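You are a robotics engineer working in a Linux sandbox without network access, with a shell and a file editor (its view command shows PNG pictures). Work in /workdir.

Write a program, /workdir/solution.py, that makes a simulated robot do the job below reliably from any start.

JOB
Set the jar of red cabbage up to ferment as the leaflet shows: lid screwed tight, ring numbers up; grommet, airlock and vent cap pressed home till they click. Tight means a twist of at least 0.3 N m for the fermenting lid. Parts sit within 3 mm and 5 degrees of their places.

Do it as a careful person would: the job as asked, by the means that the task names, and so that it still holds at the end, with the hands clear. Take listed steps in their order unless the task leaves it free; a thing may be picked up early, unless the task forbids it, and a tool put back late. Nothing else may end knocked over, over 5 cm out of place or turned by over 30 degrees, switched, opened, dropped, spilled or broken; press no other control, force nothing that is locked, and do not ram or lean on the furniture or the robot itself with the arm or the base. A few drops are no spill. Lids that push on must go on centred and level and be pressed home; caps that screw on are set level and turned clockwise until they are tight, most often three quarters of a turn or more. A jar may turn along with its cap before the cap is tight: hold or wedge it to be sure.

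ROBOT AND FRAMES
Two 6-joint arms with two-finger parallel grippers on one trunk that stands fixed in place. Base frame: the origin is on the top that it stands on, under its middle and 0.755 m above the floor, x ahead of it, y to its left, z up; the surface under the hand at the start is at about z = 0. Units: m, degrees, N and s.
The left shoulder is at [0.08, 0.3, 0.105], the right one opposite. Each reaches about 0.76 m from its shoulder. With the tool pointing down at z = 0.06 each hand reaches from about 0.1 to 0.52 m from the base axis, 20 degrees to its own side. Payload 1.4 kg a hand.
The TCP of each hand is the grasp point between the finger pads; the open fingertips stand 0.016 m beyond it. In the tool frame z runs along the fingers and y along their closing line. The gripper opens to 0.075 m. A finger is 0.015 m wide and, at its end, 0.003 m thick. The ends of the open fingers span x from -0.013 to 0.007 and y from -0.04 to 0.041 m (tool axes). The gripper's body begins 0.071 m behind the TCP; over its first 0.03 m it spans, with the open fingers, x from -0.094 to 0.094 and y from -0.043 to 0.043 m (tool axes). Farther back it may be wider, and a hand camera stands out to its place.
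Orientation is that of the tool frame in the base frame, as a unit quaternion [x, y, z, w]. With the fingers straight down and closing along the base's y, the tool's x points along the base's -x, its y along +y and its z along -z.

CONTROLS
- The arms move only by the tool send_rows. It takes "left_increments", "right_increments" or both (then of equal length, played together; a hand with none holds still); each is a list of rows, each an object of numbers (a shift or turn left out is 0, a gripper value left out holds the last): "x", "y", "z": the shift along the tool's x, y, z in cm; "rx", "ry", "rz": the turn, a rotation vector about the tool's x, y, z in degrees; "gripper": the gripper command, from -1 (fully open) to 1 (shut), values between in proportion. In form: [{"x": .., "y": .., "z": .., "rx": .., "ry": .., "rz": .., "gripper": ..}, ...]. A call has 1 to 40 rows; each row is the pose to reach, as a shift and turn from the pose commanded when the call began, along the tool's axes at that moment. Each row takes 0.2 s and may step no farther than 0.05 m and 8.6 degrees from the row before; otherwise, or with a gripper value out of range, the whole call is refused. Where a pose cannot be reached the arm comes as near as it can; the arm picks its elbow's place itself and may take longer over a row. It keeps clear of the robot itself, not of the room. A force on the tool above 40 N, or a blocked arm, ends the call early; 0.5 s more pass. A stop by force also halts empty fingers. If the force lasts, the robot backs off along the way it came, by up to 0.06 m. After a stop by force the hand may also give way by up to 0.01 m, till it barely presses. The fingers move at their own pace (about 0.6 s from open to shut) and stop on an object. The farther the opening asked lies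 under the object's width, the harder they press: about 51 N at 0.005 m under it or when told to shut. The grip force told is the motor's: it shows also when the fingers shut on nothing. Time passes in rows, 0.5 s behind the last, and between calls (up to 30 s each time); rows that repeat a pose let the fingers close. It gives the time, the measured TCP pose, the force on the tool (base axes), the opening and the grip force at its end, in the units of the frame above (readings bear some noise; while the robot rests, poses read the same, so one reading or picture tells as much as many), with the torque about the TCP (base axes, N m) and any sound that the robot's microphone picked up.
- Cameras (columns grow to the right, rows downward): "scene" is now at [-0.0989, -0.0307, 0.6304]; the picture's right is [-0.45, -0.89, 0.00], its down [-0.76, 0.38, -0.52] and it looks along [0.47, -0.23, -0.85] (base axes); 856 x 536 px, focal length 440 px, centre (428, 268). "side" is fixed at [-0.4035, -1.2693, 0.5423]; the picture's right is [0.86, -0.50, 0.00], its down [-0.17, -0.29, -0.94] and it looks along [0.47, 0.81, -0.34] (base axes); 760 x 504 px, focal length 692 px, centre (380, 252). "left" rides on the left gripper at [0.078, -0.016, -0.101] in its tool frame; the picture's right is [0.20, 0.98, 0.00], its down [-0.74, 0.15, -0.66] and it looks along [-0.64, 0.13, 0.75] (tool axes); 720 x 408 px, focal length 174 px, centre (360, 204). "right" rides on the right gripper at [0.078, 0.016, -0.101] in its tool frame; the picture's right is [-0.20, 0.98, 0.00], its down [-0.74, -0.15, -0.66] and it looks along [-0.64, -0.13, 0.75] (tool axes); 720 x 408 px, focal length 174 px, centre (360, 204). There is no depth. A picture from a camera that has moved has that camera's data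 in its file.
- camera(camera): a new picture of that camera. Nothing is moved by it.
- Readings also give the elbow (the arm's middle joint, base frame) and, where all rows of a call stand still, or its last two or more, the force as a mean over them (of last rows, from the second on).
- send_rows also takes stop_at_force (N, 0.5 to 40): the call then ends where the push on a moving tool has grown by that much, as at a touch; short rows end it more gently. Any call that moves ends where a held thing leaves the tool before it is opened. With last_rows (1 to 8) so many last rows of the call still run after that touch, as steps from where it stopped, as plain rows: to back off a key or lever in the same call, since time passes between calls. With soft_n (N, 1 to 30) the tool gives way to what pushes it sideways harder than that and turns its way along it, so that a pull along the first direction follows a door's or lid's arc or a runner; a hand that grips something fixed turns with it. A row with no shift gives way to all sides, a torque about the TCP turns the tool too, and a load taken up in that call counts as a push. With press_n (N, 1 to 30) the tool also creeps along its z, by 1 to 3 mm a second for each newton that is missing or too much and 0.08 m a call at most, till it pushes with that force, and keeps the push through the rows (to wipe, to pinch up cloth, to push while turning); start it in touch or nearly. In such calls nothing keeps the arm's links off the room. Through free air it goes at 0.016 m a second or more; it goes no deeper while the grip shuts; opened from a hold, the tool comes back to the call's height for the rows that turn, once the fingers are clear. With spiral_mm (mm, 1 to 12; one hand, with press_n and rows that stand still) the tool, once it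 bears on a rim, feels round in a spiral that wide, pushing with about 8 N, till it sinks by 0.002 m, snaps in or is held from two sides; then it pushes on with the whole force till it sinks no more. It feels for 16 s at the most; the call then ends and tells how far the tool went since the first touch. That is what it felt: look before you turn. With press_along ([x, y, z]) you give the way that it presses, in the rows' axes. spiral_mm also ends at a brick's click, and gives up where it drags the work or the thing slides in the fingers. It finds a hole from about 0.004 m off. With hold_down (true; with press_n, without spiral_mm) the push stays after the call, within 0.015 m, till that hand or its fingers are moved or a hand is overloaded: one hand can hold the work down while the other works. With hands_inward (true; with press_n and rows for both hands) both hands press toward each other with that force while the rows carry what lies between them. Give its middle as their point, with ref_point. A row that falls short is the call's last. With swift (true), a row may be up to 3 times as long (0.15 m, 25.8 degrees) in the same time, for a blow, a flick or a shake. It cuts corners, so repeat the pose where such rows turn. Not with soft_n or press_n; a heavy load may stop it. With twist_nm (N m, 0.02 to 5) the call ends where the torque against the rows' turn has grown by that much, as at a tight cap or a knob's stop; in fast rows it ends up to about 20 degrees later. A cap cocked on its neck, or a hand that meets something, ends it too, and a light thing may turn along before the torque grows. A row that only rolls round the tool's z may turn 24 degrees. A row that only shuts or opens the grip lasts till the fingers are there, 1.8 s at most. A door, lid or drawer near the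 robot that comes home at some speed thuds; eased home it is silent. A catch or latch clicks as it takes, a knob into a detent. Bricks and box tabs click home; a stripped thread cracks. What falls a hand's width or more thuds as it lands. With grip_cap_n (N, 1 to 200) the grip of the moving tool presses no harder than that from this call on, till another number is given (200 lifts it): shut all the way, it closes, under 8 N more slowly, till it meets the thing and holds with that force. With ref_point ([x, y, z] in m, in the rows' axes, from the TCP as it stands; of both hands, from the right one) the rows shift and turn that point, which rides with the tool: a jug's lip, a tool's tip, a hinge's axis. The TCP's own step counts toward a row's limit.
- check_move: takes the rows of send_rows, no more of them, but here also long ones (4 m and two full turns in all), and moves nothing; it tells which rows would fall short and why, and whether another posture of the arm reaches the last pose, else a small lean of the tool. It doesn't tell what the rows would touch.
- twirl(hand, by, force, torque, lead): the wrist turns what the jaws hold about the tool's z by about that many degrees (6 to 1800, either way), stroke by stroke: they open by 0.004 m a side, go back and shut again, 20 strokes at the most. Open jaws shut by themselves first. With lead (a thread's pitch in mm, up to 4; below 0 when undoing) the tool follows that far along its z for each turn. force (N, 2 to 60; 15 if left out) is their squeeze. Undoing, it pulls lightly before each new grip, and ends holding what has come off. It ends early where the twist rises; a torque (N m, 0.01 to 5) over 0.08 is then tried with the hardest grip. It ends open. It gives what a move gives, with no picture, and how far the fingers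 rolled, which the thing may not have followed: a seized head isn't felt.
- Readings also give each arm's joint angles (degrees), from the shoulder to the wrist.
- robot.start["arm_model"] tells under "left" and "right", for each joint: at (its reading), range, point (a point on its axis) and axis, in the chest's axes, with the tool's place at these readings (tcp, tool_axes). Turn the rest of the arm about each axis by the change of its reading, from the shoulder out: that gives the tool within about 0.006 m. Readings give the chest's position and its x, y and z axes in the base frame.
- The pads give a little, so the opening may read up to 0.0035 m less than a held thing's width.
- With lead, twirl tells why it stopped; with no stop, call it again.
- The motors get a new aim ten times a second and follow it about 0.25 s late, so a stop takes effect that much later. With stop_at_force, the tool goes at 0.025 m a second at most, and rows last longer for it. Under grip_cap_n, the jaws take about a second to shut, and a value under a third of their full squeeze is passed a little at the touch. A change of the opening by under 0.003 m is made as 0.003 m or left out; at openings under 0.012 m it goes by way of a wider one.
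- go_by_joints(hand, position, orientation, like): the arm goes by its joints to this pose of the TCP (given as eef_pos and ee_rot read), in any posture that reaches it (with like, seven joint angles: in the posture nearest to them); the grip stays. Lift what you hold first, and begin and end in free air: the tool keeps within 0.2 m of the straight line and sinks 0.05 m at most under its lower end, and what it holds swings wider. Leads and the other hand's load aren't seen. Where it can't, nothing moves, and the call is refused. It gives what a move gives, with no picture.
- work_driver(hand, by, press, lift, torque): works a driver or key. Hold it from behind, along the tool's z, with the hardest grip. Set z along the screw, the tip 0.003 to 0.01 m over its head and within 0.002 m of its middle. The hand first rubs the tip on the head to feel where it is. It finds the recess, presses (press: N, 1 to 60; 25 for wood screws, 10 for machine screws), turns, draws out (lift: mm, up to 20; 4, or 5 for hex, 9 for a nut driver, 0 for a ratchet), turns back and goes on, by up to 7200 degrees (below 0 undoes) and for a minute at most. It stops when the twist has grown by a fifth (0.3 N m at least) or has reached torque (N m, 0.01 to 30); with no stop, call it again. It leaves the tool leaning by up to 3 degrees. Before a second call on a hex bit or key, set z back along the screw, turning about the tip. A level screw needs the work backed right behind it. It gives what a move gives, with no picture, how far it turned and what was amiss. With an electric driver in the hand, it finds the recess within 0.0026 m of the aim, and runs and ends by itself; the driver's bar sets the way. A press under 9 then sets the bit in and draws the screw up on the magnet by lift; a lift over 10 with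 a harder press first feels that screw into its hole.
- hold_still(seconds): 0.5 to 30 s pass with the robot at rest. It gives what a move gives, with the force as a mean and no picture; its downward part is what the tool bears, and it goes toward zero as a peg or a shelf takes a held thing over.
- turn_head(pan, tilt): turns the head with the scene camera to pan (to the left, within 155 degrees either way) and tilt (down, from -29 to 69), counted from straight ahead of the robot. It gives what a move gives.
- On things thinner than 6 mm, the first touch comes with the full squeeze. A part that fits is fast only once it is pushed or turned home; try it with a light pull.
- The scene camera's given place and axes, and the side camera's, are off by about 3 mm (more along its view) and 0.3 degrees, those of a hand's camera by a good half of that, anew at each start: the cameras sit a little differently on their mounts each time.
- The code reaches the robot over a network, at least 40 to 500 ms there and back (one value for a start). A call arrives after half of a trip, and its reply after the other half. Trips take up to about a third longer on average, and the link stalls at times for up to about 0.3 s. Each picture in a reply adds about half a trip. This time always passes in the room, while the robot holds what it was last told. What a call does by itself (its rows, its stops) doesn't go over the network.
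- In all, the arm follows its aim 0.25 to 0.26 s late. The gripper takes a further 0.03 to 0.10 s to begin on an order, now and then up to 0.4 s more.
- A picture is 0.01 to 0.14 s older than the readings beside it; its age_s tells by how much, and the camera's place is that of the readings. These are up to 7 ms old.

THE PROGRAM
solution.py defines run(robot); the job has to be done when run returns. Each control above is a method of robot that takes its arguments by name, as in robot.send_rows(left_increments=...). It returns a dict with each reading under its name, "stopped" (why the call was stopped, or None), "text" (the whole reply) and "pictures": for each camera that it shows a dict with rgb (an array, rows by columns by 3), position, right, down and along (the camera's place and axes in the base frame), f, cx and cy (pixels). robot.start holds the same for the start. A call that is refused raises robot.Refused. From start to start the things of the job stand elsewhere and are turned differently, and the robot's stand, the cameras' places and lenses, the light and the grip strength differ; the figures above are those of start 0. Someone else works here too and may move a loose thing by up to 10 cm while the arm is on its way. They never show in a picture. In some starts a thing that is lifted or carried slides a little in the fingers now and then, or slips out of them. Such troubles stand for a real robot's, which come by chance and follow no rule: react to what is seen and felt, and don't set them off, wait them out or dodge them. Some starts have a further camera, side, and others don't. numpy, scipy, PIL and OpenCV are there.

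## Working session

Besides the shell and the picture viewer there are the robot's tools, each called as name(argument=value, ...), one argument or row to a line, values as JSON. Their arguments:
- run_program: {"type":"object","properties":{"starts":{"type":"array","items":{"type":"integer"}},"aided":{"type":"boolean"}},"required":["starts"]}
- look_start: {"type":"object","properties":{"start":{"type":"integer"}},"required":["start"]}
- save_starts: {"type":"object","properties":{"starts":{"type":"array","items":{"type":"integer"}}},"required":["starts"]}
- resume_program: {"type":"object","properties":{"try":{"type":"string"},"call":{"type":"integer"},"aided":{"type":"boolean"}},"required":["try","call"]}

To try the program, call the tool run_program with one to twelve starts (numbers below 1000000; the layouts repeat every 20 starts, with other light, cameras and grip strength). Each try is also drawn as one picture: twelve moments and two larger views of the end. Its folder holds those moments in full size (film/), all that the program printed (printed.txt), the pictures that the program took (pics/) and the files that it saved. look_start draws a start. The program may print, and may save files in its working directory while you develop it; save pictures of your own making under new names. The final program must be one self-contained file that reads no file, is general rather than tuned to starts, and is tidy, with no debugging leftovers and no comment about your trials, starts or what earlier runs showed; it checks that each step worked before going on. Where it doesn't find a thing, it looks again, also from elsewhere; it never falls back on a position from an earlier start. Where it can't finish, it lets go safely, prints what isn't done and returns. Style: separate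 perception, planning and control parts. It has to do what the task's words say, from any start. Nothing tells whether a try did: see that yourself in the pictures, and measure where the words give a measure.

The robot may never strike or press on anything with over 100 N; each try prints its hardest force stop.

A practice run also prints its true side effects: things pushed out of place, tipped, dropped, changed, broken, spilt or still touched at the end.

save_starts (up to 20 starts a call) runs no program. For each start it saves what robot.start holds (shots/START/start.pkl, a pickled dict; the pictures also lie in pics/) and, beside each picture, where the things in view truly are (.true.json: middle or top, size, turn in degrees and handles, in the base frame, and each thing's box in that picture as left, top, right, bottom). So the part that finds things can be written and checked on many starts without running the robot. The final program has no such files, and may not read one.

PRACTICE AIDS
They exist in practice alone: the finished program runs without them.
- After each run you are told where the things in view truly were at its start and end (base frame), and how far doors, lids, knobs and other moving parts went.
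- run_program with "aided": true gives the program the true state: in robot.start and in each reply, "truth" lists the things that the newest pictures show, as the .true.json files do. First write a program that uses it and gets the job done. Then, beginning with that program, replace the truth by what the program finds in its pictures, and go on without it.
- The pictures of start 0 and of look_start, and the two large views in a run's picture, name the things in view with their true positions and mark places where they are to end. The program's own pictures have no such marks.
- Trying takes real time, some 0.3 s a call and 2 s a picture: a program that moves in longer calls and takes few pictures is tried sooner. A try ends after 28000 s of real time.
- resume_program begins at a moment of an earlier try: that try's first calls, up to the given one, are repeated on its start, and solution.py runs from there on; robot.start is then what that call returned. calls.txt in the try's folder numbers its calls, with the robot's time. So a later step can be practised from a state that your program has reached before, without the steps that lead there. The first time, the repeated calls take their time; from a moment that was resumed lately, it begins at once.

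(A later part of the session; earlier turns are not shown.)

```bash
cd /workdir; cat src/p6_control.py; sed -n 1,300p src/p7_job.py
```

```text
# ======================================================================================
# Control
# ======================================================================================

FRICTION = np.array([0.25, 0.45, 0.55, 0.37, 0.42, 0.25]) * DEG
SCATTER = np.array([0.13, 0.16, 0.25, 0.16, 0.11, 0.13]) * DEG
ROWS_PER_CALL = 40


class Trouble(Exception):
    """A step did not go as planned."""


class Interrupted(Trouble):
    """The robot ended a move early."""


class Hand:
    """Moves one arm. Its joints are soft and stick, so each is aimed ahead of where it is to go by
    a lead that is learnt on the way, and forces are made by aiming the joints farther still."""

    def __init__(self, rig, side, arm):
        self.rig, self.side, self.arm = rig, side, arm
        self.aim, self.lost = self.q, True
        self.bias, self.way, self.load = np.zeros((3, 6))
        self.part = self.hold = self.width = self.taken_at = None

    def reading(self, name):
        return self.rig.readings[f"{self.side}_{name}"]

    @property
    def q(self):
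        return self.arm.joints_for(pose(self.reading("eef_pos"), Rotation.from_quat(self.reading("ee_rot")).as_matrix()))

    @property
    def opening(self):
        return self.reading("grip_width")

    @property
    def model(self):
        return self.rig.sight.models[self.side]

    @property
    def tool(self):
        return self.model.tool(self.q)

    @property
    def body(self):
        return Body(self.model, self.opening, self.part and Solid(self.part.shape, self.hold))

    def twist(self, point):
        """The torque about the vertical through a point, anticlockwise, that acts on the hand."""
        return (self.reading("moment") + np.cross(self.tool[:3, 3] - point, self.reading("wrist_force")))[2]

    def jump(self, q):
        """Goes to a posture by the robot's own planner, which makes the aim exactly known."""
        T = self.arm.forward(q)
        self.rig.call("go_by_joints", hand=self.side, position=T[:3, 3].tolist(),
                      orientation=Rotation.from_matrix(T[:3, :3]).as_quat().tolist())
        self.way = np.sign(q - self.aim) * (np.abs(q - self.aim) > 3 * FRICTION)
        self.aim, self.lost = q, False

    def send(self, aims, gripper=None, **options):
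        """Plays joint aims as rows."""
        aims = np.clip(aims, self.arm.low + 0.2 * DEG, self.arm.high - 0.2 * DEG)
        for first in range(0, len(aims), ROWS_PER_CALL):
            part = aims[first:first + ROWS_PER_CALL]
            steps = inverse(self.arm.forward(self.aim)) @ self.arm.forward(part)
            values = np.c_[steps[:, :3, 3] * 100, spin_vector(steps[:, :3, :3]) / DEG]
            rows = [dict(zip(("x", "y", "z", "rx", "ry", "rz"), row)) for row in values.tolist()]
            if gripper is not None:
                rows = [dict(row, gripper=gripper) for row in rows]
            reply = self.rig.call("send_rows", **{f"{self.side}_increments": rows}, **options)
            self.aim = part[-1]
            why = reply["stopped"] or next((key for key in reply if "approached as far" in key), None)
            if why:
                self.aim, self.way, self.load, self.lost = self.q + self.bias, np.zeros(6), np.zeros(6), True
                raise Interrupted(why)

    def follow(self, path, loads=0.0, since=None, rest=1):
        """Passes through the postures of a path, one a row, with extra joint torques if given."""
        loads = np.broadcast_to(loads, path.shape)
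        bearing = self.model.torques(path, np.zeros(3), UP * (self.part.weight if self.part else 0))
        aims = []
        for step, q, load in zip(np.diff(path, axis=0, prepend=[self.q if since is None else since]), path, loads + bearing):
            self.way = np.clip(self.way + step / (0.02 * DEG), -1, 1)
            aims.append(q + self.bias + FRICTION * self.way + load / STIFFNESS)
        self.load = loads[-1]
        self.send(np.array(aims + aims[-1:] * rest))

    def travel(self, nodes, stride=30 * MM):
        """Goes through free air from posture to posture and learns the joints' leads from where they end."""
        self.follow(np.concatenate([paced(self.arm, a, b, stride) for a, b in zip(nodes, nodes[1:])]))
        self.bias += 0.35 * np.clip(nodes[-1] - self.q, -DEG, DEG) * (np.abs(self.way) > 0.99)

    def joints_for(self, T):
        q = self.model.joints_for(T)
        if np.min(self.arm.margin(q)) < 0.5 * DEG:
            raise Trouble("a pose is out of the arm's reach")
        return q

    def glide(self, T, stride=10 * MM):
        """Takes the tool to a pose along a straight line."""
        self.follow(self.joints_for(straight(self.tool, T, stride)))

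    def settle(self, q, measure, tolerance, tries=6):
        """Corrects the posture till its error, as the rows of the measure weigh it, is within the
        tolerance. Every move scatters, so only the joints that help most are moved."""
        for _ in range(tries):
            now = self.q
            error = measure @ (q - now)
            if norm(error) < tolerance:
                return True
            options = []
            for chosen in np.transpose(grid(*[(False, True)] * 6))[1:]:
                step = np.zeros(6)
                rates, damping = measure[:, chosen], (0.012 ** 2) * np.eye(chosen.sum())
                step[chosen] = np.linalg.solve(rates.T @ rates + damping, rates.T @ error)
                cost = error @ (error - measure @ step) + ((measure * SCATTER * chosen) ** 2).sum()
                options.append((cost if self.arm.margin(now + step) > DEG else np.inf, step))
            step = min(options, key=lambda option: option[0])[1]
            self.shift(step)
            miss = np.clip(now + step - self.q, -DEG, DEG) * (step != 0)
            self.bias += 0.65 * miss - 0.4 * np.clip(miss, -1.5 * SCATTER, 1.5 * SCATTER)
        return norm(measure @ (q - self.q)) < tolerance

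    def shift(self, step, rows=1):
        """Turns some joints a little and leaves the others at ease where they stick."""
        self.way = np.sign(step)
        self.follow(self.q + np.linspace(0, step, rows + int(np.abs(step).sum() / (3 * DEG)) + 1)[1:], rest=0)

    def reach(self, T, weights, tolerance):
        """Settles the tool at a pose; the weights are for its errors along its own axes."""
        q = self.joints_for(T)
        rates = self.arm.jacobian(self.model.chain(q), T[:3, 3])
        return self.settle(q, np.r_[(T[:3, :3] * weights).T @ rates[:3], 0.02 * rates[3:]], tolerance, 4)

    def press(self, q, point, force):
        """Pushes from a posture with a force at a point of the tool frame; the force changes gradually."""
        load = self.model.torques(q, point, force)
        change = difference(*self.arm.forward(np.array([q + load / STIFFNESS, self.aim])))
        rows = int(max(norm(change[:3]) / (12 * MM), norm(change[3:]) / (3 * DEG))) + 2
        shares = np.arange(1, rows + 1)[:, None] / rows
        before = self.aim - self.bias - FRICTION * self.way - self.load / STIFFNESS
        self.way = np.zeros(6)
        self.follow(before + shares * (q - before), self.load + shares * (load - self.load), before)

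    def ease(self):
        """Takes all force off, where the arm stands."""
        q = self.q + self.bias
        self.way, self.load = np.zeros((2, 6))
        self.send(paced(self.arm, self.aim, q, 20 * MM))

    def grip(self, opening, force=200):
        """Moves the fingers to an opening; they stop on what is between them with at most that force."""
        command = float(np.clip(1 - 2 * opening / FULL_OPENING, -1, 1))
        self.send(np.array([self.aim] * 3), command, grip_cap_n=force)

    def spread(self, opening):
        """Sets empty fingers to an opening, unless they have it."""
        if abs(self.opening - opening) > 1.5 * MM:
            self.grip(opening)


class Rig:
    """The robot: its latest readings, its two hands, its cameras, and how many fits it has heard
    click home and not pop out again."""

    def __init__(self, robot):
        self.robot, self.readings, self.clicks = robot, robot.start, 0
        chest = np.round(robot.start["chest position"], 3)
        arms = {side: Arm(robot.start["arm_model"][side], chest) for side in SIDES}
        self.sight = Sight(arms, robot.start["pictures"])
        self.hands = {side: Hand(self, side, arms[side]) for side in SIDES}

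    def other(self, hand):
        return next(other for other in self.hands.values() if other is not hand)

    def call(self, control, **arguments):
        try:
            reply = getattr(self.robot, control)(**arguments)
        except self.robot.Refused as refusal:
            raise Trouble(f"{control} was refused: {refusal}")
        if "clock" in reply:
            self.readings = reply
        heard = str(reply.get("heard"))
        self.clicks += heard.count("snap") + heard.count("click") - heard.count("pop")
        return reply

    def picture(self, camera):
        return self.call("camera", camera=camera)["pictures"][camera]

    def look(self, camera, things=(), picture=None):
        return self.sight.view(camera, picture or self.picture(camera),
                               {side: hand.q for side, hand in self.hands.items()},
                               {side: hand.opening for side, hand in self.hands.items()}, things)


# ======================================================================================
# The job
# ======================================================================================

FIRST_POSTURE = (0, 0.3, 0.2, 20)
SURVEY = ((25, 0.4, 0.26, 35, 30, -20), (55, 0.22, 0.2, 15, -20), (0, 0.25, 0.2, 16))
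SECOND_SURVEY = ((-25, 0.36, 0.24, 32), (5, 0.42, 0.22, 32), (38, 0.42, 0.27, 40, -25, 20), (80, 0.17, 0.22, 18),
                 (25, 0.2, 0.22, 18, 30), (-60, 0.2, 0.22, 18))
HEAD_TURNS = ((0, 60), (-25, 58), (25, 58), (0, 45))
SURE, PLAUSIBLE = 0.55, 0.4
FIRM, LOOSE = spread_of(0.3 * MM, 0.25 * DEG), spread_of(2 * MM, 3 * DEG)
IN_HAND = spread_of(np.array([2, 0.8, 2]) * MM, np.array([1.5, 3, 1.5]) * DEG)
UNTOUCHED = spread_of(0.7 * MM, 0.5 * DEG)
TIGHT, FREE_TWIST = 0.5, 0.15
ATTEMPTS, MOST_PRESSINGS = 8, 4


class Missing(Trouble):
    """A part is not found from anywhere."""


SNAGS = (Trouble, ArithmeticError, LookupError, ValueError, cv2.error)  # A fit or a plan can also break down.


class Room:
    """What is known of where the things are, and safe ways for the arms among them."""

    def __init__(self, rig):
        self.rig, self.rng = rig, np.random.default_rng(0)
        self.fixed = [BOARD, HOLDER, CABBAGE, JAR_WALL, *SOCKETS, *BACKDROP, HEAD_POST.moved(rig.sight.base)]
        self.loose, self.views, self.clicks_due = {}, [], 0
        self.placed = {JAR: Sighting(JAR, home(JAR), FIRM)}

    def solids(self, *but):
        return [sighting.solid for part, sighting in (*self.loose.items(), *self.placed.items())
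                if part not in (JAR, *but)]

    def obstacles(self, hand, *but):
        other = self.rig.other(hand)
        return self.fixed + self.solids(*but) + clearing(other.model, other.q, other.opening)

    def screens(self, part):
        """What may hide a loose part from the cameras."""
        return self.solids(part) + SOCKETS + SCREENS

    def planner(self, step, shunned=()):
        return Planner(self.rig.sight.models, step, self.placed[step.base].T, self.fixed + self.solids(step.part), shunned)

    def landmarks(self):
        """The placed parts that show from outside and stay where they are."""
        shown = (LID, RING, GROMMET, AIRLOCK) if LID in self.placed else (JAR,)
        return [self.placed[part] for part in shown if part in self.placed]

    def look(self, camera, picture=None):
        held = [Solid(hand.part.shape, hand.tool @ hand.hold) for hand in self.rig.hands.values() if hand.part]
        return self.rig.look(camera, self.solids() + held, picture)

    def try_move(self, hand, q):
        """Takes an arm to a posture, round whatever is in the way. Tells whether there was a way."""
        if hand.lost:
            hand.jump(hand.q)
        nodes = route(hand.body, hand.q, q, self.obstacles(hand), self.rng)
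        if nodes is not None:
            hand.travel(nodes, (24 if hand.part else 32) * MM)
        return nodes is not None

    def move(self, hand, q):
        if not self.try_move(hand, q):
            raise Trouble(f"the {hand.side} arm finds no free way")

    def park(self, hand):
        q = standing(hand.model, hand.side, *PARKED)
        if np.abs(hand.q - q).max() > 5 * DEG:
            self.move(hand, q)

    def withdraw(self, hand):
        """Draws a hand away from whatever it is close to."""
        body, obstacles = hand.body, self.obstacles(hand)
        for needed, distance in ((15 * MM, 40 * MM), (15 * MM, 25 * MM), (10 * MM, 25 * MM)):
            close = body.gaps(hand.q, obstacles)[0, :len(obstacles)].min() < needed
            tool = way_out(body, hand.tool, distance, obstacles) if close else None
            if tool is not None:
                hand.glide(tool)

    def take(self, hand, part, hold, width):
        """Shuts the fingers on a part."""
        hand.grip(0, STEP_OF[part].squeeze)
        say("  closed %.1f force %.1f" % (hand.opening / MM, hand.reading("grasp_force")))  # DEV
        if not -(10 if part is GROMMET else 5) * MM < hand.opening - width < 3 * MM:
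            hand.grip(width + 12 * MM)
            raise Trouble(f"the fingers did not close on the {part.name}")
        hand.part, hand.hold, hand.width, hand.taken_at = part, hold, width, hand.tool
        del self.loose[part]

    def release(self, hand, spare=10 * MM, frame=np.eye(4)):
        """Lets go of a part and notes where that leaves it; the frame takes the world to how the hand sees it."""
        if hand.load.any():
            hand.ease()
        self.loose[hand.part] = Sighting(hand.part, inverse(frame) @ hand.tool @ hand.hold, LOOSE)
        hand.part = None
        hand.grip(hand.width + spare)

    def set_down(self, hand):
        """Puts a held part on a free spot of the board or, if there is none for it, back where it was."""
        part = hand.part
        way = self.planner(STEP_OF[part]).setting_down(Grasp(hand.side, hand.hold, hand.width))
        tool, spare = (way.tool, way.opening - way.width) if way else (hand.taken_at, 10 * MM)
        say("  setting down at", (tool @ hand.hold)[:3, 3] / MM, (tool @ hand.hold)[:3, 2], "cost", way and way.cost)  # DEV
        self.park(self.rig.other(hand))
        self.move(hand, hand.joints_for(backed(tool, HOVER)))
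        hand.glide(backed(tool, 15 * MM), 15 * MM)
        self.look(hand.side)
        hand.glide(backed(tool, -2 * MM), 4 * MM)
        self.release(hand, spare)
        self.loose[part] = Sighting(part, tool @ hand.hold, LOOSE)
        hand.glide(backed(tool, HOVER), 15 * MM)
        self.views = []

    def watch(self, hand, points, line, elevation, hiding=(), keep_clear=()):
        """Brings a hand's camera to where it sees some points well. Tells whether there was such a place."""
        postures = vantages(hand.model, self.rig.sight.lenses[hand.side], points, line, elevation,
                            [HOLDER, CABBAGE, *hiding], [*self.obstacles(hand), *keep_clear], self.rng)
        return any(self.try_move(hand, q) for q in postures[:5])

    def tour(self, postures):
        """Looks over the table from both hands and from the head."""
        for hand in self.rig.hands.values():
            self.park(self.rig.other(hand))
            for posture in postures:
                q = standing(hand.model, hand.side, *posture)
                free = hand.arm.margin(q) > 2 * DEG and hand.body.gaps(q, self.obstacles(hand)).min() > TRAVEL_GAP
                if free and self.try_move(hand, q):
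                    self.views.append(self.look(hand.side))
            self.park(hand)
            self.views.append(self.look(hand.side))
        self.views.append(self.look("scene"))

    def survey(self, start_pictures):
        self.views = [self.look(camera, start_pictures[camera]) for camera in ("scene", *SIDES)]
        for hand in self.rig.hands.values():
            hand.jump(standing(hand.model, hand.side, *FIRST_POSTURE))
        self.tour(SURVEY)
        for part in PARTS:
            self.spot(part, self.views)

    def spot(self, part, views):
        """Searches the views for a part and notes where it is. Tells how sure that is."""
        self.loose.pop(part, None)
        sighting = search(part, views, self.screens(part))
        say("spot", part.name, sighting and tell(sighting))  # DEV
        if sighting is None or sighting.quality < PLAUSIBLE or sighting.match < 0.3:
            return 0.0
        self.loose[part] = sighting
        return sighting.quality

    def close_views(self, points, line=None, elevation=45 * DEG):
        """Views of some points from close by, one from each hand that gets there."""
        views = []
        for hand in self.rig.hands.values():
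            self.park(self.rig.other(hand))
            if self.watch(hand, points, line, elevation):
                views.append(self.look(hand.side))
        return views

    def look_closer(self, part):
        """Finds a part anew, with the help of close views of where it is taken to be. A float that
        lies on its side is looked at from an end."""
        known, others = self.loose[part], self.screens(part)
        endwise = (unit(known.axis * (1, 1, 0)), 35 * DEG) if part is FLOAT and abs(known.axis[Z]) < 0.5 else ()
        earlier = sharpest(self.views, known.place, 2, others) if self.views else []
        views = self.close_views(known.solid.corners, *endwise) + [self.look("scene")]
        self.views += views
        sighting = self.loose[part] = examine(part, views + earlier, known.place, others)
        say("closer", len(views), tell(sighting), sighting.ends_told)  # DEV
        if sighting.quality < SURE:
            self.spot(part, views)

    def find(self, part):
        """Where a loose part is; looks for it again, from ever more places, if that isn't known."""
        if part not in self.loose:
            self.views = []
            for postures in (SURVEY, SECOND_SURVEY):
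                self.tour(postures)
                if self.spot(part, self.views) > SURE:
                    break
        if part not in self.loose:
            raise Missing(f"the {part.name} is nowhere to be seen")
        return self.loose[part]

    def engaged(self, step, T):
        return step.engaged(self.placed[step.base].T, T)

    def empty_hands(self):
        """Makes both hands let go safely, whatever they were about, and parks them."""
        for hand in sorted(self.rig.hands.values(), key=lambda hand: hand.part is None):
            if hand.load.any():
                hand.ease()
            if hand.part:
                hand.grip(0, STEP_OF[hand.part].squeeze)
                if hand.opening < 2.5 * MM:
                    say("  LOST", hand.part.name)  # DEV
                    hand.part = None
                elif self.engaged(STEP_OF[hand.part], hand.tool @ hand.hold):
                    self.release(hand)
            self.withdraw(hand)
            if hand.part:
                self.set_down(hand)
            self.park(hand)


class Pick:
    """Takes hold of a loose part, so that it can be put in its place."""

    def __init__(self, room, step, shunned):
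        self.room, self.step, self.part, self.shunned = room, step, step.part, shunned
        self.views = []

    def plan(self):
        """Gives a grasp, and whether the part can go straight to its place with it. Before any
        detour, and where its top is in doubt, the part is looked at from close by."""
        room, part = self.room, self.part
        known = room.find(part)
        doubtful = part in (FLOAT, RING) and not known.ends_told and known.axis[Z] < 0.5
        grasp = None if doubtful else room.planner(self.step, self.shunned).transfer(known.T)
        if grasp is None and len(self.views) < 2:
            room.look_closer(part)
            self.views = sharpest(room.views, room.find(part).place, 2, room.screens(part))
        plan = (grasp, True) if grasp else room.planner(self.step, self.shunned).plan(room.find(part).T)
        if plan is None:
            del room.loose[part]
            raise Trouble(f"no hand can take the {part.name}")
        say("grasp", "direct" if plan[1] else "SHIFT", plan[0].side, "lean %.0f width %.0f cost %.1f" % (np.arctan2(-plan[0].hold[0, 2], -plan[0].hold[2, 2]) / DEG, plan[0].width / MM, plan[0].cost))  # DEV
        return plan

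    def check(self, hand):
        """Looks at the part again. Gives its sighting, or None if it does not lie as it was thought to."""
        room = self.room
        known, others = room.loose[self.part], room.screens(self.part)
        view = room.look(hand.side)
        earlier = self.views[-2:] or (room.views and sharpest(room.views, known.place, 2, others))
        sighting = look_over(known, view, earlier, others)
        note("look", [sighting]) if sighting else say("  gone", view.n, truly(self.part))  # DEV
        found = sighting is not None and sighting.quality > PLAUSIBLE
        if found:
            room.loose[self.part] = sighting
            if norm(sighting.place - known.place) < 12 * MM and angle_between(sighting.axis, known.axis) < 20 * DEG:
                self.views.append(view)
                return sighting
        self.views, room.views = [], [view, room.look("scene")]
        if not found:
            room.spot(self.part, room.views)
        return None

    def approach(self, hand, grasp):
        """Brings open fingers round the part. Gives its pose as the hand sees it, or None if it has moved."""
        room = self.room
        room.park(room.rig.other(hand))
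        hand.spread(grasp.opening)
        room.move(hand, hand.joints_for(backed(grasp.tool, HOVER)))
        sighting = self.check(hand)
        if sighting is None:
            return None
        better = best_grasp(hand.side, hand.model, grasp.hold, grasp.width, sighting.solid,
                            room.obstacles(hand, self.part), CRAMPED)
        if not np.isfinite(better.cost):
            return None
        hand.spread(better.opening)
        tool = tool_for(sighting.seen, grasp.hold, better.tool)
        if angle_between(tool[:3, Y], grasp.tool[:3, Y]) > 12 * DEG:
            room.move(hand, hand.joints_for(backed(better.tool, HOVER)))
        top = sighting.solid.corners[:, Z].max() - apply(better.tool, FINGERTIP)[:, Z].min()
        hand.glide(backed(tool, top + 8 * MM), 15 * MM)
        for last in (False, True):
            sighting = self.check(hand)
            if sighting is None:
                hand.glide(backed(tool, HOVER), 15 * MM)
                return None
            tool = tool_for(sighting.seen, grasp.hold, tool)
            if last:
                hand.reach(tool, (0.7, 0.6, 1.0), 0.9 * MM)
            else:
                hand.glide(backed(tool, 1 * MM))
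            say("  at grasp", in_tool(hand.tool, tool))  # DEV
        if norm(difference(hand.tool, tool)[:3]) > 4 * MM:
            raise Trouble(f"the fingers do not get round the {self.part.name}")
        return sighting.seen

    def run(self):
        """Gives the hand that holds the part: lifted, unless it sits on its base already."""
        room = self.room
        for _ in range(7):
            grasp, direct = self.plan()
            hand = room.rig.hands[grasp.side]
            self.shunned.append(grasp)
            seen = self.approach(hand, grasp)
            if seen is None:
                self.shunned.pop()
                continue
```

```bash
cd /workdir; sed -n 301,760p src/p7_job.py
```

```text
            engaged, hold = room.engaged(self.step, room.loose[self.part].T), inverse(hand.tool) @ seen
            across_axis = np.allclose(pinched(grasp.hold), grasp.hold)
            room.take(hand, self.part, pinched(hold) if across_axis else hold, grasp.width)
            if not (direct and engaged):
                hand.glide(backed(hand.tool, HOVER - 10 * MM), 12 * MM)
            if direct:
                return hand
            room.set_down(hand)
            self.views = []
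        raise Trouble(f"the {self.part.name} could not be approached")


class Work:
    """A hand at work on a part on the jar, while the other hand's camera watches from the side."""

    def __init__(self, room, step, hand):
        self.room, self.step, self.hand, self.part = room, step, hand, step.part
        self.watcher, self.frame, self.like = "scene", np.eye(4), hand.tool

    @property
    def base_pose(self):
        """The pose of what the part goes on, as this hand sees it."""
        return self.frame @ self.room.placed[self.step.base].T

    @property
    def axis(self):
        return self.base_pose[:3, Z]

    @property
    def foot(self):
        """The middle of the part's lower end in the tool frame."""
        return apply(self.hand.hold, [(0, 0, -self.part.shape.height / 2)])[0]

    @property
    def offset(self):
        return self.step.offset(self.base_pose, self.hand.tool @ self.hand.hold)

    def tool_at(self, height):
        return tool_for(self.step.goal(self.base_pose, height), self.hand.hold, self.like)

    def post_watcher(self):
        """Brings the free hand's camera to the side of the work; failing that, the head has to watch."""
        room, step, hand = self.room, self.step, self.hand
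        tools = np.array([self.tool_at(h) for h in (step.entry, deepest(step, hand.hold), step.entry + 30 * MM)])
        postures = [q for q in hand.model.joints_for(tools) if hand.arm.margin(q) > 0] + [hand.q]
        radius = min(self.part.shape.radius, step.base.shape.radius)
        height, around = grid(np.array([-30, 0, 0, 25]) * MM - self.part.shape.height / 2, TURNS[::9])
        points = apply(step.goal(self.base_pose, step.entry), Shape.revolve(np.c_[radius + 0 * height, height], around))
        line = unit(np.cross(UP, (tools[0] @ hand.model.lens())[:3, 3]))
        watcher = room.rig.other(hand)
        posted = room.watch(watcher, points, line, 22 * DEG, hand.model.blocks(postures[0], hand.opening),
                            [block for q in postures for block in clearing(hand.model, q, hand.opening)])
        self.watcher = watcher.side if posted else "scene"
        say("  watcher", self.watcher)  # DEV

    def gauge(self, guess):
        """Measures the part, and the plate if that is its base, against the jar from both cameras."""
        room = self.room
        views, marks = [room.look(self.hand.side), room.look(self.watcher)], room.landmarks()
        aiming = self.step.base is PLATE and not room.engaged(self.step, inverse(self.frame) @ guess.T)
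        if aiming:
            marks.append(room.placed[PLATE])
        sighting, *marks = gauge(guess, marks, views, room.solids(self.part, *[mark.part for mark in marks]))
        note("measure" if guess.held else "inspect", [sighting, *marks], guess.T if guess.held else None)  # DEV
        self.frame = sighting.seen @ inverse(sighting.T)
        if aiming:
            room.placed[PLATE] = Sighting(PLATE, marks[-1].T, room.placed[PLATE].cov)
        return sighting

    def locate(self):
        """Measures the part where it has been left."""
        room = self.room
        sighting = room.loose[self.part] = self.gauge(Sighting(self.part, room.loose[self.part].T, LOOSE))
        sunk = sunk_float(sighting.views) if self.part is FLOAT else None
        if sunk is not None:
            return Sighting(FLOAT, sunk, FIRM)
        if sighting.quality < 0.3:
            del room.loose[self.part]
            raise Trouble(f"the {self.part.name} is not where it was left")
        return sighting

    def poise(self, tool, tolerance):
        """Settles the part's foot where it would be with the tool at a pose; its height matters less."""
        hand = self.hand
        q = hand.joints_for(tool)
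        rates = hand.arm.jacobian(hand.model.chain(q), apply(tool, [self.foot])[0])
        measure = np.r_[np.diag([1, 1, 0.4]) @ rates[:3], 0.015 * rates[3:5]]
        hand.settle(q, measure, tolerance, 4)
        say("  poised", measure @ (q - hand.q) / MM)  # DEV

    def stroke(self, tools, forces):
        """Takes the tool through some poses, bearing with a force at the part's foot in each."""
        hand = self.hand
        shares = np.arange(1, 4 * len(tools) + 1) / 4
        ends = np.r_[[hand.q], hand.joints_for(np.array(tools))]
        path, forces = (np.transpose([np.interp(shares, np.arange(len(ends)), column) for column in table.T])
                        for table in (ends, np.r_[[np.zeros(3)], forces]))
        hand.follow(path, hand.model.torques(path, self.foot, forces))

    def push(self, force):
        """Presses the part along its base's axis."""
        hand = self.hand
        hand.press(hand.joints_for(self.tool_at(self.offset[Z])), self.foot, -force * self.axis)
        say("  pushed %.0f" % force, self.offset / MM, hand.reading("wrist_force"), "open %.1f" % (hand.opening / MM), truly(self.part))  # DEV

    def click(self):
        """Pushes ever harder till the part has clicked, and all under it that had come loose."""
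        for force in np.arange(7, strength(self.hand.model, self.hand.tool, self.foot) + 0.1, 3):
            self.push(force)
            if self.room.rig.clicks >= self.room.clicks_due:
                break
        self.push(4)


class Pressing(Work):
    """Presses home, with the fingertips on its top, a part that sits on its base."""

    def __init__(self, room, step, shunned):
        top = along_axis(room.loose[step.part].place * UP, UP)
        plan = plan_pressing(room.rig.sight.models, step, top, room.fixed + room.solids(step.part, step.base), shunned)
        if plan is None:
            raise Trouble(f"the {step.part.name} cannot be pressed")
        say("pressing", plan.side, "lean %.0f cost %.1f" % (np.arctan2(-plan.hold[0, 2], -plan.hold[2, 2]) / DEG, plan.cost))  # DEV
        super().__init__(room, step, room.rig.hands[plan.side])
        self.hand.hold, self.like = plan.hold, plan.tool
        shunned.append(plan)

    def run(self):
        room, hand, step = self.room, self.hand, self.step
        room.park(room.rig.other(hand))
        hand.spread(step.crown)
        room.move(hand, hand.joints_for(backed(self.like, 20 * MM)))
        self.post_watcher()
        hand.glide(backed(self.like, 7 * MM))
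        sighting = self.locate()
        if not room.engaged(step, sighting.T):
            raise Trouble(f"the {self.part.name} does not sit right to be pressed")
        height = step.offset(self.base_pose, sighting.seen)[Z]
        hand.glide(self.tool_at(height + 3 * MM))
        self.poise(self.tool_at(height + 3 * MM), 0.8 * MM)
        self.stroke([self.tool_at(height), self.tool_at(height - 2 * MM)], np.outer((0, -4), self.axis))
        if step.finish == "click":
            self.click()
        hand.ease()
        hand.glide(backed(hand.tool, 18 * MM))
        hand.grip(40 * MM)


class Fitting(Work):
    """Brings a held part home and lets it go."""

    def __init__(self, room, step, hand):
        super().__init__(room, step, hand)
        self.slant = np.clip(2.5 * MM / abs(step.bore), 3 * DEG, 10 * DEG)

    @property
    def engaged(self):
        return self.step.engaged(self.base_pose, self.hand.tool @ self.hand.hold)

    def measure(self):
        """Finds how the part lies in the hand and where its base is."""
        hand = self.hand
        untouched = self.step.finish == "drop" and self.engaged
        cov = in_axes_of(hand.tool) @ (UNTOUCHED if untouched else IN_HAND) @ in_axes_of(hand.tool).T
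        held = self.gauge(Sighting(self.part, hand.tool @ (hand.hold if untouched else pinched(hand.hold)), cov, held=True))
        if held.quality < 0.25:
            raise Trouble(f"the {self.part.name} is not seen in the hand")
        hand.hold = inverse(hand.tool) @ held.seen
        say("  offset", self.offset / MM, "entry", self.step.entry / MM, "tilt %.1f" % (angle_between(held.axis, UP) / DEG))  # DEV

    def carry(self):
        """Brings the part over its base, anew if it turns out to have slid in the fingers."""
        room, step, hand = self.room, self.step, self.hand
        for _ in range(3):
            planned = hand.hold
            self.like, cost = best_placing(hand.model, step, planned, self.base_pose, room.fixed + room.solids())
            if not np.isfinite(cost):
                break
            above = hand.model.joints_for(np.array([self.tool_at(step.entry + gap * MM) for gap in (26, 20, 14)]))
            room.park(room.rig.other(hand))
            room.move(hand, above[(hand.arm.margin(above) > 2 * DEG).argmax()])
            self.post_watcher()
            self.measure()
            if angle_between(planned[:3, Z], hand.hold[:3, Z]) < 7 * DEG:
                return
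        raise Trouble(f"the {self.part.name} cannot be put in as it is held")

    def sides(self):
        """The sides toward which the arm can dip the part, best first."""
        hand, axis, tool = self.hand, self.axis, self.tool_at(self.step.entry)
        closing = unit(tool[:3, Y] - axis * (tool[:3, Y] @ axis))
        around = TURNS[::9]
        lows = np.outer(np.cos(around), closing) + np.outer(np.sin(around), np.cross(axis, closing))
        tools = np.array([[slanted(tool, self.foot, axis, low, self.slant, 0)] for low in lows])
        cost = Body(hand.model, hand.opening).cost(tools, self.room.obstacles(hand), -1 * MM) + 2 * np.abs(np.sin(around))
        return list(lows[np.argsort(cost)][:np.isfinite(cost).sum()])

    def try_straight(self):
        """Lowers the part as it is to sit."""
        step = self.step
        self.hand.glide(self.tool_at(step.entry + 4 * MM), 6 * MM)
        self.poise(self.tool_at(step.entry + 3 * MM), 1 * MM)
        self.measure()
        self.poise(self.tool_at(step.entry + 3 * MM), min(0.35 * step.play, 0.7 * MM))
        force = 0 if step.finish == "drop" else 2
        self.stroke([self.tool_at(step.entry - depth * MM) for depth in (2, 8 - force)], np.outer((0, -force), self.axis))

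    def try_slanted(self, low):
        """Dips one side of the part past the rim, draws it against the wall there and rights it."""
        step, dip = self.step, abs(self.step.bore) * np.sin(self.slant)
        aside = np.sign(step.bore) * (step.play + 1.5 * MM)

        def tool(height, slant, shift):
            return slanted(self.tool_at(step.entry + height), self.foot, self.axis, low, slant, shift)

        self.hand.glide(tool(dip + 3 * MM, self.slant, aside), 6 * MM)
        self.measure()
        self.poise(tool(dip + 2 * MM, self.slant, aside), 0.7 * MM)
        down, across = -self.axis, -np.sign(step.bore) * low
        self.stroke([tool(-1.5 * MM, self.slant, aside), tool(-2.5 * MM, self.slant, -aside),
                     tool(-4 * MM, 0.3 * self.slant, -0.5 * aside), tool(-6 * MM, 0, 0)],
                    [1.0 * down, 1.5 * down + 2 * across, 3 * down + 1.5 * across, 3 * down])

    def enter(self):
        """Lowers the part till it overlaps its base; where it catches on the rim, lifts it and aims anew."""
        hand, step = self.hand, self.step
        sides = self.sides()[:4]
        for low in [None] * 2 * int(step.play > 1.5 * MM) + sides + [None] + sides:
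            if low is None:
                self.try_straight()
            else:
                self.try_slanted(low)
            say("  lowered", low, self.offset / MM, hand.reading("wrist_force"))  # DEV
            self.measure()
            if self.engaged:
                return
            if self.offset[Z] < step.seat - 6 * MM:
                break
            hand.ease()
            hand.glide(backed(hand.tool, max(step.entry - self.offset[Z], 0) + 6 * MM))
        raise Trouble(f"the {self.part.name} does not go in")

    def centre(self):
        """Lowers a part that nothing guides, again till it is in the middle. The weight takes the plate along."""
        hand, lowest = self.hand, deepest(self.step, self.hand.hold)
        if self.part is WEIGHT:
            self.room.placed[PLATE] = Sighting(PLATE, home(PLATE), LOOSE)
        for tolerance in np.array([2.5] if self.part is PLATE else [1.2, 1.4, 1.6, 1.8]) * MM:
            hand.glide(self.tool_at(lowest + 3 * MM), 5 * MM)
            self.measure()
            self.poise(self.tool_at(lowest + 2 * MM), 0.5 * MM)
            self.stroke([self.tool_at(lowest - 1.5 * MM)], [-self.axis])
            self.measure()
            if norm(self.offset[:2]) < tolerance:
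                break

    def aim_drop(self):
        """Holds a part that is to drop into its place as deep as the fingers can, and in the very middle."""
        lowest = deepest(self.step, self.hand.hold)
        for tolerance in np.array([0.6, 0.7, 0.8, 0.9, 1.1, 1.3]) * MM:
            self.poise(self.tool_at(lowest), 0.4 * MM)
            self.measure()
            middle = (inverse(self.base_pose) @ self.hand.tool @ self.hand.hold)[:2, 3]
            if norm(middle) < tolerance and norm(self.offset[:2]) < tolerance + 0.5 * MM:
                break

    def seat(self):
        """Takes a guided part down till it bears."""
        self.hand.glide(self.tool_at(max(self.step.seat - 2 * MM, self.offset[Z] - 15 * MM)), 5 * MM)
        self.push(3)
        self.push(5)
        self.measure()

    def strokes(self, sense):
        """Turns the lid on and on (clockwise for a sense of -1), gripping anew where the wrist can go no
        farther. After each move it yields how far that went and the twist against it, less that of free running."""
        hand, room, twists = self.hand, self.room, [FREE_TWIST]

        def swung(tool, angles):
            return self.base_pose @ turn(Z, angles) @ inverse(self.base_pose) @ tool

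        def free(direction):
            angles = direction * np.arange(0, 44) * 5 * DEG
            tools = np.stack([swung(self.tool_at(h), angles[1:]) for h in (self.step.seat, self.offset[Z])], 1)
            body, obstacles = Body(hand.model, hand.width + 10 * MM), room.obstacles(hand, LID)
            able = np.isfinite(body.cost(tools, obstacles, least_margin=3.5 * DEG))
            able[:2] |= able[2] & np.isfinite(body.cost(tools[:2], obstacles, -2 * MM, DEG))
            return angles[:np.logical_and.accumulate(able).sum() + 1]

        for _ in range(10):
            start = self.like = hand.tool
            before, gone, span, twist = hand.q, 0.0, abs(free(sense)[-1]), 0.0
            while gone < span - DEG:
                step = min(span - gone, (19.5 if twist < 0.08 else 5 if twist < 0.22 else 2) * DEG)
                path = []
                for angle in gone + np.linspace(0, step, int(step / (7 * DEG)) + 2)[1:]:
                    self.like = swung(start, sense * angle)
                    path.append(hand.joints_for(self.tool_at(self.offset[Z] - 0.3 * MM)))
                hand.follow(np.array(path), hand.model.torques(np.array(path), self.foot, -4 * UP), before, 0)
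                before, gone = path[-1], gone + step
                twists.append(-sense * hand.twist(self.base_pose[:3, 3]))
                twist = twists[-1] - np.clip(np.percentile(twists, 35), 0.05, 0.25)
                say("  turned %.0f lag %.1f twist %.2f net %.2f" % (gone / DEG, difference(hand.tool, self.like)[5] / DEG, twists[-1], twist), self.offset / MM, hand.reading("wrist_force"))  # DEV
                yield step, twist
            room.release(hand, frame=self.frame)
            self.like = hand.tool
            tools = swung(self.tool_at(self.offset[Z]), free(-sense))
            hand.follow(hand.joints_for(tools))
            hand.reach(tools[-1], (1, 1, 1), 1.2 * MM)
            room.take(hand, LID, inverse(hand.tool) @ self.frame @ room.loose[LID].T, hand.width)
            self.measure()

    def screw(self, task):
        """Turns the lid till it is tight. If it binds early, it is cocked: then it is turned back and started anew."""
        self.room.park(self.room.rig.other(self.hand))
        self.watcher = "scene"
        for _ in range(3):
            before = 0.0
            for step, twist in self.strokes(-1):
                task.turned += step
                if twist > TIGHT and before > TIGHT / 3:
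                    break
                before = twist
            else:
                break
            if task.turned > 240 * DEG:
                task.tight = True
                return
            for step, _ in self.strokes(1):
                task.turned -= step
                if task.turned < -60 * DEG:
                    break
            task.turned = 0.0
        raise Trouble("the lid does not get tight")

    def run(self, task):
        if self.engaged:
            self.post_watcher()
            self.measure()
        else:
            self.carry()
            self.enter()
        if self.step.finish == "loose":
            self.centre()
        elif self.step.finish == "drop":
            self.aim_drop()
        else:
            self.seat()
        if self.step.finish == "screw":
            self.screw(task)
        if self.part is AIRLOCK:
            self.click()
        self.room.release(self.hand, (10 if self.step.finish in ("loose", "screw") else 20) * MM, self.frame)
        self.room.withdraw(self.hand)
        if self.step.finish == "screw":
            self.post_watcher()


class Task:
    """One step of the leaflet. It is taken up from wherever its part is, till it is seen to be done."""

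    def __init__(self, room, step):
        self.room, self.step, self.part = room, step, step.part
        self.turned, self.tight = 0.0, False
        self.grasps, self.pressings = [], []
        if step.finish == "click":
            room.clicks_due = max(room.clicks_due, room.rig.clicks) + 1

    @property
    def fast(self):
        """Whether the part has been made fast, as far as it has to be."""
        clicked = self.room.rig.clicks >= self.room.clicks_due
        return {"click": clicked, "screw": self.tight}.get(self.step.finish, True)

    def check_place(self, sighting, attempt):
        """Raises Trouble unless the part is seen in its place. One that has clicked or is tight can be nowhere else."""
        miss = sighting.place - home(self.part)[:3, 3]
        slack = 3 * MM if self.part in (WEIGHT, RING) else 4.5 * MM
        aside = min(slack, (1.8 + 0.3 * attempt) * MM) if self.part is WEIGHT else slack
        tilt = angle_between(sighting.axis, UP)
        say("  ended", miss / MM, "tilt %.1f" % (tilt / DEG), "fast", self.fast)  # DEV
        if norm(miss[:2]) > aside or abs(miss[Z]) > slack or tilt > max(4.5 * DEG, 0.6 * slack / self.part.shape.radius):
            raise Trouble(f"the {self.part.name} is not in its place")

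    def attempt(self, number):
        room, step = self.room, self.step
        work = None
        if not (step.finish in ("click", "set") and room.engaged(step, room.find(self.part).T)):
            work = Fitting(room, step, Pick(room, step, self.grasps).run())
            work.run(self)
        if work is None or not self.fast:
            work = Pressing(room, step, self.pressings)
            work.run()
        self.check_place(work.locate(), number)
        if step is LEAFLET[-1]:
            room.empty_hands()
        if not self.fast and len(self.pressings) < MOST_PRESSINGS:
            raise Trouble(f"the {self.part.name} did not click")
        if not self.fast:
            print(f"The {self.part.name} is in its place and was pressed hard, but no click was heard.")
            room.clicks_due = room.rig.clicks
        seen = room.loose.pop(self.part)
        room.placed[self.part] = (Sighting(PLATE, seen.T, spread_of(1.5 * MM, 1.5 * DEG)) if self.part is PLATE
                                  else Sighting(self.part, home(self.part), FIRM))

    def run(self):
        for number in range(ATTEMPTS):
            try:
                if number:
                    self.room.empty_hands()
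                return self.attempt(number)
            except SNAGS as trouble:
                say("TROUBLE", trouble, truly(self.part), "" if isinstance(trouble, Trouble) else __import__("traceback").format_exc())  # DEV
                if number == ATTEMPTS - 1 or isinstance(trouble, Missing):
                    raise


def prepare(robot):
    """Finds the board, if need be with the head turned, and then the parts."""
    rig = Rig(robot)
    pictures = dict(robot.start["pictures"])
    for pan, tilt in HEAD_TURNS:
        if rig.sight.anchor(pictures["scene"]):
            room = Room(rig)
            begin(room)  # DEV
            room.survey(pictures)
            return room
        rig.call("turn_head", pan=pan, tilt=tilt)
        pictures["scene"] = rig.picture("scene")
    raise Trouble("the board is nowhere to be seen")


def run(robot):
    room, to_do = None, list(LEAFLET)
    try:
        room = prepare(robot)
        to_do = [step for step in to_do if step.part not in room.placed]  # DEV
        while to_do:
            mark(to_do[0])  # DEV
            Task(room, to_do[0]).run()
            to_do.pop(0)
    except SNAGS as trouble:
        print(f"Not done: {', '.join(step.part.name for step in to_do)} ({trouble})")
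    try:
        if room:
            room.empty_hands()
    except SNAGS as trouble:
        print(f"The hands are not clear: {trouble}")
    finish()  # DEV
```

```bash
cd /workdir; cat dev/hooks.py; cat dev/sum.sh dev/sec.sh; cat dev/e_lid.py; cat dev/t50.py dev/t51.py; ls dev runs | head -150
```

```text
# ---- dev hooks
import pickle as _pk, time as _time
np.set_printoptions(linewidth=200,precision=2,suppress=True)
_LOG=[]; _TRUTH={}; _txt=open('log.txt','w'); _G={'calls':0,'tag':'survey','rows':[],'n':0}
def say(*a): print(*a,file=_txt,flush=True)
_call=Rig.call
def _c(self,control,**k):
    _G['calls']+=1
    r=_call(self,control,**k)
    if 'clock' in r: _G['moved']=_G['calls']
    for t in r.get('truth',[]) or []: _TRUTH[t['name']]=dict(t,at=_G['calls'])
    if r.get('stopped'): say('STOPPED',r['stopped'])
    for key in r:
        if key not in self.robot.start and key not in('pictures',) and 'mean force' not in key and 'joints allow' not in key and key!='taken': say('  key',key,r[key])
    for w in ('click','thud','crack','sound'):
        if w in r.get('text',''): say('  SOUND',[l for l in r['text'].split('\n') if w in l]); break
    return r
Rig.call=_c
_look=Rig.look
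_pf=open('log.pkl','wb')
def _l(self,camera,things=(),picture=None):
    p=picture or self.picture(camera)
    v=_look(self,camera,things,p)
    p=dict(p); p['rgb']=cv2.imencode('.png',p['rgb'],[cv2.IMWRITE_PNG_COMPRESSION,1])[1]
    v.n=len(_LOG); _LOG.append(1)
    _pk.dump(dict(tag=_G['tag'],cam=camera,pic=p,last={k:x for k,x in self.readings.items() if k not in('pictures','text','truth')},truth=dict(_TRUTH),T=v.T,cov=v.cov,fit=v.fit,base=self.sight.base,
        gain=np.median(self.sight.gains[camera],0) if self.sight.gains[camera] else 1,states={k:m.state.copy() for k,m in self.sight.models.items()},blocks=[(b.corners,b.planes) for b in v.blocks]),_pf); _pf.flush()
    if v.fit<0.6: say('  pic',v.n,camera,'fit %.2f'%v.fit)
    return v
Rig.look=_l
def begin(room):
    _G['room']=room; st=room.rig.robot.start
    _pk.dump({k:v for k,v in st.items() if k!='pictures'},open('start.pkl','wb'))
    for t in st.get('truth',[]) or []: _TRUTH[t['name']]=dict(t,at=0)
def _key(r): return '%.1f_%.4f_%.4f'%(r['clock'],r['left_eef_pos'][0],r['right_eef_pos'][0])
def save_state():
    room=_G['room']; rig=room.rig; st=rig.robot.start
    d=dict(start={k:st[k] for k in('arm_model','chest position')},pictures={c:st['pictures'][c] for c in SIDES},base=rig.sight.base,gains=rig.sight.gains,
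        models={k:{a:getattr(m,a) for a in('state','cov','seen_at') if hasattr(m,a)} for k,m in rig.sight.models.items()},
        hands={k:{a:getattr(h,a) for a in('aim','bias','way','load','lost')} for k,h in rig.hands.items()},calls=_G.get('moved',0),truth=_TRUTH,
        loose={p.name:(s.T,s.cov) for p,s in room.loose.items()},placed={p.name:(s.T,s.cov) for p,s in room.placed.items()})
    _pk.dump(d,open('state_%s.pkl'%_key(rig.readings),'wb'))
_prepare=prepare
def prepare(robot):
    if robot.start['clock']<1: return _prepare(robot)
    import glob
    num=lambda k: np.array([float(x) for x in k.split('_')])*(.002,1,1)
    f=min(glob.glob('/workdir/runs/*/state_*.pkl'),key=lambda f: norm(num(f.split('state_')[1][:-4])-num(_key(robot.start))))
    say('resumed',_key(robot.start),f); d=_pk.load(open(f,'rb'))
    robot.start.update(d['start']); robot.start['pictures']=d['pictures']; rig=Rig(robot); S=rig.sight; S.base,S.gains=d['base'],d['gains']
    S.models={l.name:ArmModel(S.arms[l.name],S.base,l.told) for l in S.lenses.values()}; S.models['scene']=HeadModel(S.base)
    for k,x in d['models'].items(): S.models[k].__dict__.update(x)
    for k,x in d['hands'].items(): rig.hands[k].__dict__.update(x)
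    room=Room(rig); P={p.name:p for p in(*PARTS,JAR)}; _G['calls']=d['calls']; _TRUTH.update(d['truth'])
    room.loose,room.placed=({P[n]:Sighting(P[n],*x) for n,x in d[k].items()} for k in('loose','placed'))
    rig.clicks=room.clicks_due=sum(s.finish=='click' and s.part in room.placed for s in LEAFLET)
    begin(room); return room
def mark(step):
    _G['tag']=step.part.name; _G['rows']=[]; _G['n']=LEAFLET.index(step)+1; save_state()
    say('==',step.part.name,'t=%.0f'%_G['room'].rig.readings['clock'],'resume at',_G.get('moved',0),'cpu %.0f'%_time.process_time())
def in_tool(tool,goal):
    d=difference(tool,goal); return np.r_[goal[:3,:3].T@d[:3]/MM,goal[:3,:3].T@d[3:]/DEG]
def tell(s):
    out='%s q%.2f (m%.2f s%.2f sh%.1f) at %s tilt %.1f'%(s.part.name.split()[-1],s.quality,s.match,s.sharp,s.shown,np.round(s.place/MM,1),angle_between(s.axis,UP)/DEG)
    t=_TRUTH.get({'jar':'jar of red cabbage'}.get(s.part.name,s.part.name)); b=_TRUTH.get('fermenting board')
    if t and b and s.part is not JAR: out+=' | true %s tilt %s%s'%(np.round((np.array(t['centre'])-np.r_[b['centre'][:2],0])/MM),t['tilt'],'' if t['at']>=_G['calls']-2 else ' (old)')
    return out
def _crop(v,ss,size=230):
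    c=v.project(ss[0].place[None])[0]; r=max(ss[0].part.shape.reach*1.45,.028)*v.focal/v.depth(ss[0].place)*max(1,norm(ss[0].place-v.eye)/v.depth(ss[0].place))**.7
    sc=size/2/r; up=unit(v.project(ss[0].place[None]+UP*1e-3)[0]-c); R=np.array([[-up[1],up[0]],[-up[0],-up[1]]])*sc
    M=np.c_[R,size/2-R@c]
    im=cv2.warpAffine((np.clip(v.image/255,0,1)**.75*255).astype(np.uint8),M,(size,size),flags=cv2.INTER_CUBIC)
    for q,col in zip(ss,[(255,0,255)]+[(0,255,255)]*9):
        P=q.part.shape.outline(q.T,v.eye)[0]; ok=v.sees(P,[o.solid for o in ss if o is not q])
        for p in v.project(P[ok])@M[:,:2].T+M[:,2]: cv2.circle(im,(int(p[0]*16),int(p[1]*16)),11,col,-1,cv2.LINE_AA,4)
    return im
_ff=open('fits.pkl','wb')
def note(label,ss,expected=None):
    vs={}
    for s in ss:
        for e in getattr(s,'edges',[]): vs.setdefault(e.view.n,e.view)
    say(' ',label,'c%d'%_G['calls'],'pics',list(vs),tell(ss[0]),*(['moved',in_tool(ss[0].seen@turn(Z,0),expected)[:5]] if expected is not None else []))
    if ss[1:]: say('      ',*['%s s%.2f sh%.1f'%(s.part.name.split()[-1],s.sharp,s.shown)+(str(np.round(s.place/MM,1)) if s.part is PLATE else '') for s in ss[1:]],'cam',np.round(difference(ss[0].seen,ss[0].T)[:3]/MM,1))
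    _pk.dump(dict(label=label,tag=_G['tag'],parts=[(s.part.name,s.T,s.quality) for s in ss],views={n:v.T for n,v in vs.items()}),_ff); _ff.flush()
    for n,v in list(vs.items())[:1 if label=='look' else 2]:
        im=_crop(v,ss); cv2.putText(im,'%s %d'%(label,n),(3,14),0,.45,(255,255,0),1); _G['rows'].append(im)
    ims=_G['rows'][-30:]; ims=ims+[np.zeros_like(ims[0])]*(-len(ims)%6) if ims else []
    if ims: cv2.imwrite('ov%d.jpg'%_G['n'],np.vstack([np.hstack(ims[i:i+6]) for i in range(0,len(ims),6)])[...,::-1])
def truly(part):
    t=_TRUTH.get(part.name); b=_TRUTH.get('fermenting board')
    return 'true %s tilt %s%s'%(np.round((np.array(t['centre'])-np.r_[b['centre'][:2],0])/MM),t['tilt'],'' if t['at']>=_G['calls']-2 else ' (old)') if t and b else ''
def finish():
    room=_G.get('room')
    if room:
        room.rig.picture('scene'); say('== end t=%.0f cpu %.0f calls %d'%(room.rig.readings['clock'],_time.process_time(),_G['calls']))
        for st in LEAFLET: say('  FINAL',st.part.name,truly(st.part))
_run=run
def run(robot):
    try: _run(robot)
    except Exception as e:
        import traceback; say(traceback.format_exc()); print('CRASH',repr(e)[:80])
#!/bin/bash
# sum.sh NNN : troubles and final offsets of a batch
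for d in /workdir/runs/$1_*; do echo "--- $(basename $d) $(grep '^== end' $d/log.txt)"; grep -E "^==|TROUBLE|LOST|Trace|Error|thud|crack|sunk|setting" $d/log.txt | grep -v SOUND | awk '/^==/{t=$0;next}{if(t){split(t,a," t=");print " ["a[1]" t="a[2]"]";t=""} print}' | sed 's/; the commanded pose is now the measured one//' | cut -c1-${2:-150}
grep FINAL $d/log.txt | sed -E 's/.*true \[ *(-?[0-9]+)\. +(-?[0-9]+)\. +(-?[0-9]+)\.\] tilt ([0-9]+).*/\1,\2,\3t\4/' | xargs echo "  final"; done
#!/bin/bash
# sec.sh run pattern : prints one step's section of the log
awk -v p="$2" '/^== /{on=($0 ~ p)} on' /workdir/runs/$1/log.txt | cut -c1-${3:-170}

# ---- experiment: trace the weight during the lid step, then stop
import inspect as _ins
_c2=Rig.call; _last=[None]
def _c3(self,control,**k):
    r=_c2(self,control,**k)
    if 'clock' in r and _G['tag'].startswith(('ferm','stone')) and 'fermenting board' in _TRUTH:
        b=np.r_[_TRUTH['fermenting board']['centre'][:2],0]; g=lambda n: np.round((np.array(_TRUTH[n]['centre'])-b)/MM).astype(int).tolist()
        if g('stoneware weight')[2]>100:
            say('   W',_G['calls'],'>'.join(f.function for f in _ins.stack()[1:5][::-1]),'w',g('stoneware weight')[:2],'p',g('press plate')[:2],'jar',g('jar of red cabbage'),_TRUTH['jar of red cabbage']['tilt'],'lid',g('fermenting lid'),_G['calls']-_TRUTH['stoneware weight']['at'])
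    return r
Rig.call=_c3
_mark=mark
def mark(step):
    _mark(step)
    if step.part is RING: raise Trouble('end of the experiment')
Room.empty_hands=lambda self:None
"""true path of plate/weight/jar over a run: t50.py RUN..."""
import pickle,sys,glob,numpy as np
def L(run):
    f=open(glob.glob(f'/workdir/runs/*{run}/log.pkl')[0],'rb')
    while True:
        try: yield pickle.load(f)
        except EOFError: return
for run in sys.argv[1:]:
    print(run); last=None
    for n,e in enumerate(L(run)):
        t=e['truth']
        if 'stoneware weight' not in t: continue
        b=np.r_[t['fermenting board']['centre'][:2],0]
        row=[tuple(np.round((np.array(t[k]['centre'])-b)*1e3).astype(int).tolist())+(t[k]['yaw'],) for k in('stoneware weight','press plate','jar of red cabbage')]
        key=[r[:3] for r in row]+[row[2][3]]
        if key!=last and row[0][2]<113 and row[0][2]>100: print(' ',n,e['tag'][:10],'t=%.0f'%e['last']['clock'],*row,'lid',np.round((np.array(t['fermenting lid']['centre'])-b)*1e3)); last=key
"""shift of the weight from the end of its step to the lid's entry and to the end: t51.py NNN..."""
import pickle,sys,glob,numpy as np,re
def L(d):
    f=open(d+'/log.pkl','rb')
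    while True:
        try: yield pickle.load(f)
        except EOFError: return
for pat in sys.argv[1:]:
  for d in sorted(glob.glob(f'/workdir/runs/{pat}_*')):
    P={}
    for e in L(d):
        t=e['truth']
        if 'stoneware weight' not in t: continue
        b=np.r_[t['fermenting board']['centre'][:2],0]; w=np.round((np.array(t['stoneware weight']['centre'])-b)*1e3)[:2]; lz=t['fermenting lid']['centre'][2]
        if e['tag'].startswith('stone'): P['w']=w
        elif e['tag'].startswith('ferm'):
            if .1<lz<.154: P.setdefault('in',w)
            P['lid']=w
        P['end']=w
    txt=open(d+'/log.txt').read(); sec=txt.split('== fermenting lid')[-1].split('== day')[0]
    if 'lid' in P and 'in' in P: print(d[-11:],'after weight',P['w'],'entry',P['in']-P['w'],'screw',P['lid']-P['in'],'rest',P['end']-P['lid'],'end',P['end'],re.findall(r'grasp \S+ (\w+)',sec)[-1],'entries',sec.count('lowered'))
dev:
base0.py
build.sh
cal1.pkl
cal1.py
cal2.py
calcol.py
calfin.py
calsec.py
dropped1.txt
e1.py
e2.py
e3.py
e4.py
e5.py
e6.py
e7.py
e8.py
e_common.py
e_lid.py
hooks.py
lib.py
mkset.py
mock.py
mock_more.py
mont.py
moved.py
poses.pkl
sec.sh
set
src_026
sum.sh
t1.py
t10.py
t11.py
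t12.py
t13.py
t14.py
t15.py
t16.py
t17.py
t18.py
t19.py
t2.py
t20.py
t21.py
t22.py
t23.py
t24.py
t3.py
t30.py
t31.py
t32.py
t33.py
t34.py
t35.py
t4.py
t40.py
t41.py
t42.py
t43.py
t44.py
t45.py
t46.py
t47.py
t48.py
t5.py
t50.py
t51.py
t52.py
t6.py
t7.py
t8.py
t9.py
vis0.py

runs:
002_start4
003_start4
004_start4
005_start1
005_start3
006_start13
007_start13
008_start9
009_start0
010_start0
011_start0
012_start0
013_start0
014_start22
014_start25
014_start26
014_start27
014_start29
014_start31
014_start32
014_start36
015_start1
015_start2
015_start3
015_start7
016_start1
016_start2
016_start3
017_start1
017_start11
017_start17
017_start2
017_start3
017_start9
018_start9
019_start9
020_start9
021_start9
022_start9
023_start11
024_start41
024_start45
024_start46
024_start48
024_start51
024_start52
025_start41
025_start45
025_start46
025_start48
025_start51
025_start52
026_start60
026_start62
026_start63
026_start64
026_start67
026_start69
026_start70
026_start73
026_start74
026_start75
026_start76
026_start77
027_start46
027_start64
027_start69
027_start74
027_start76
027_start77
027_start78
027_start79
027_start88
```

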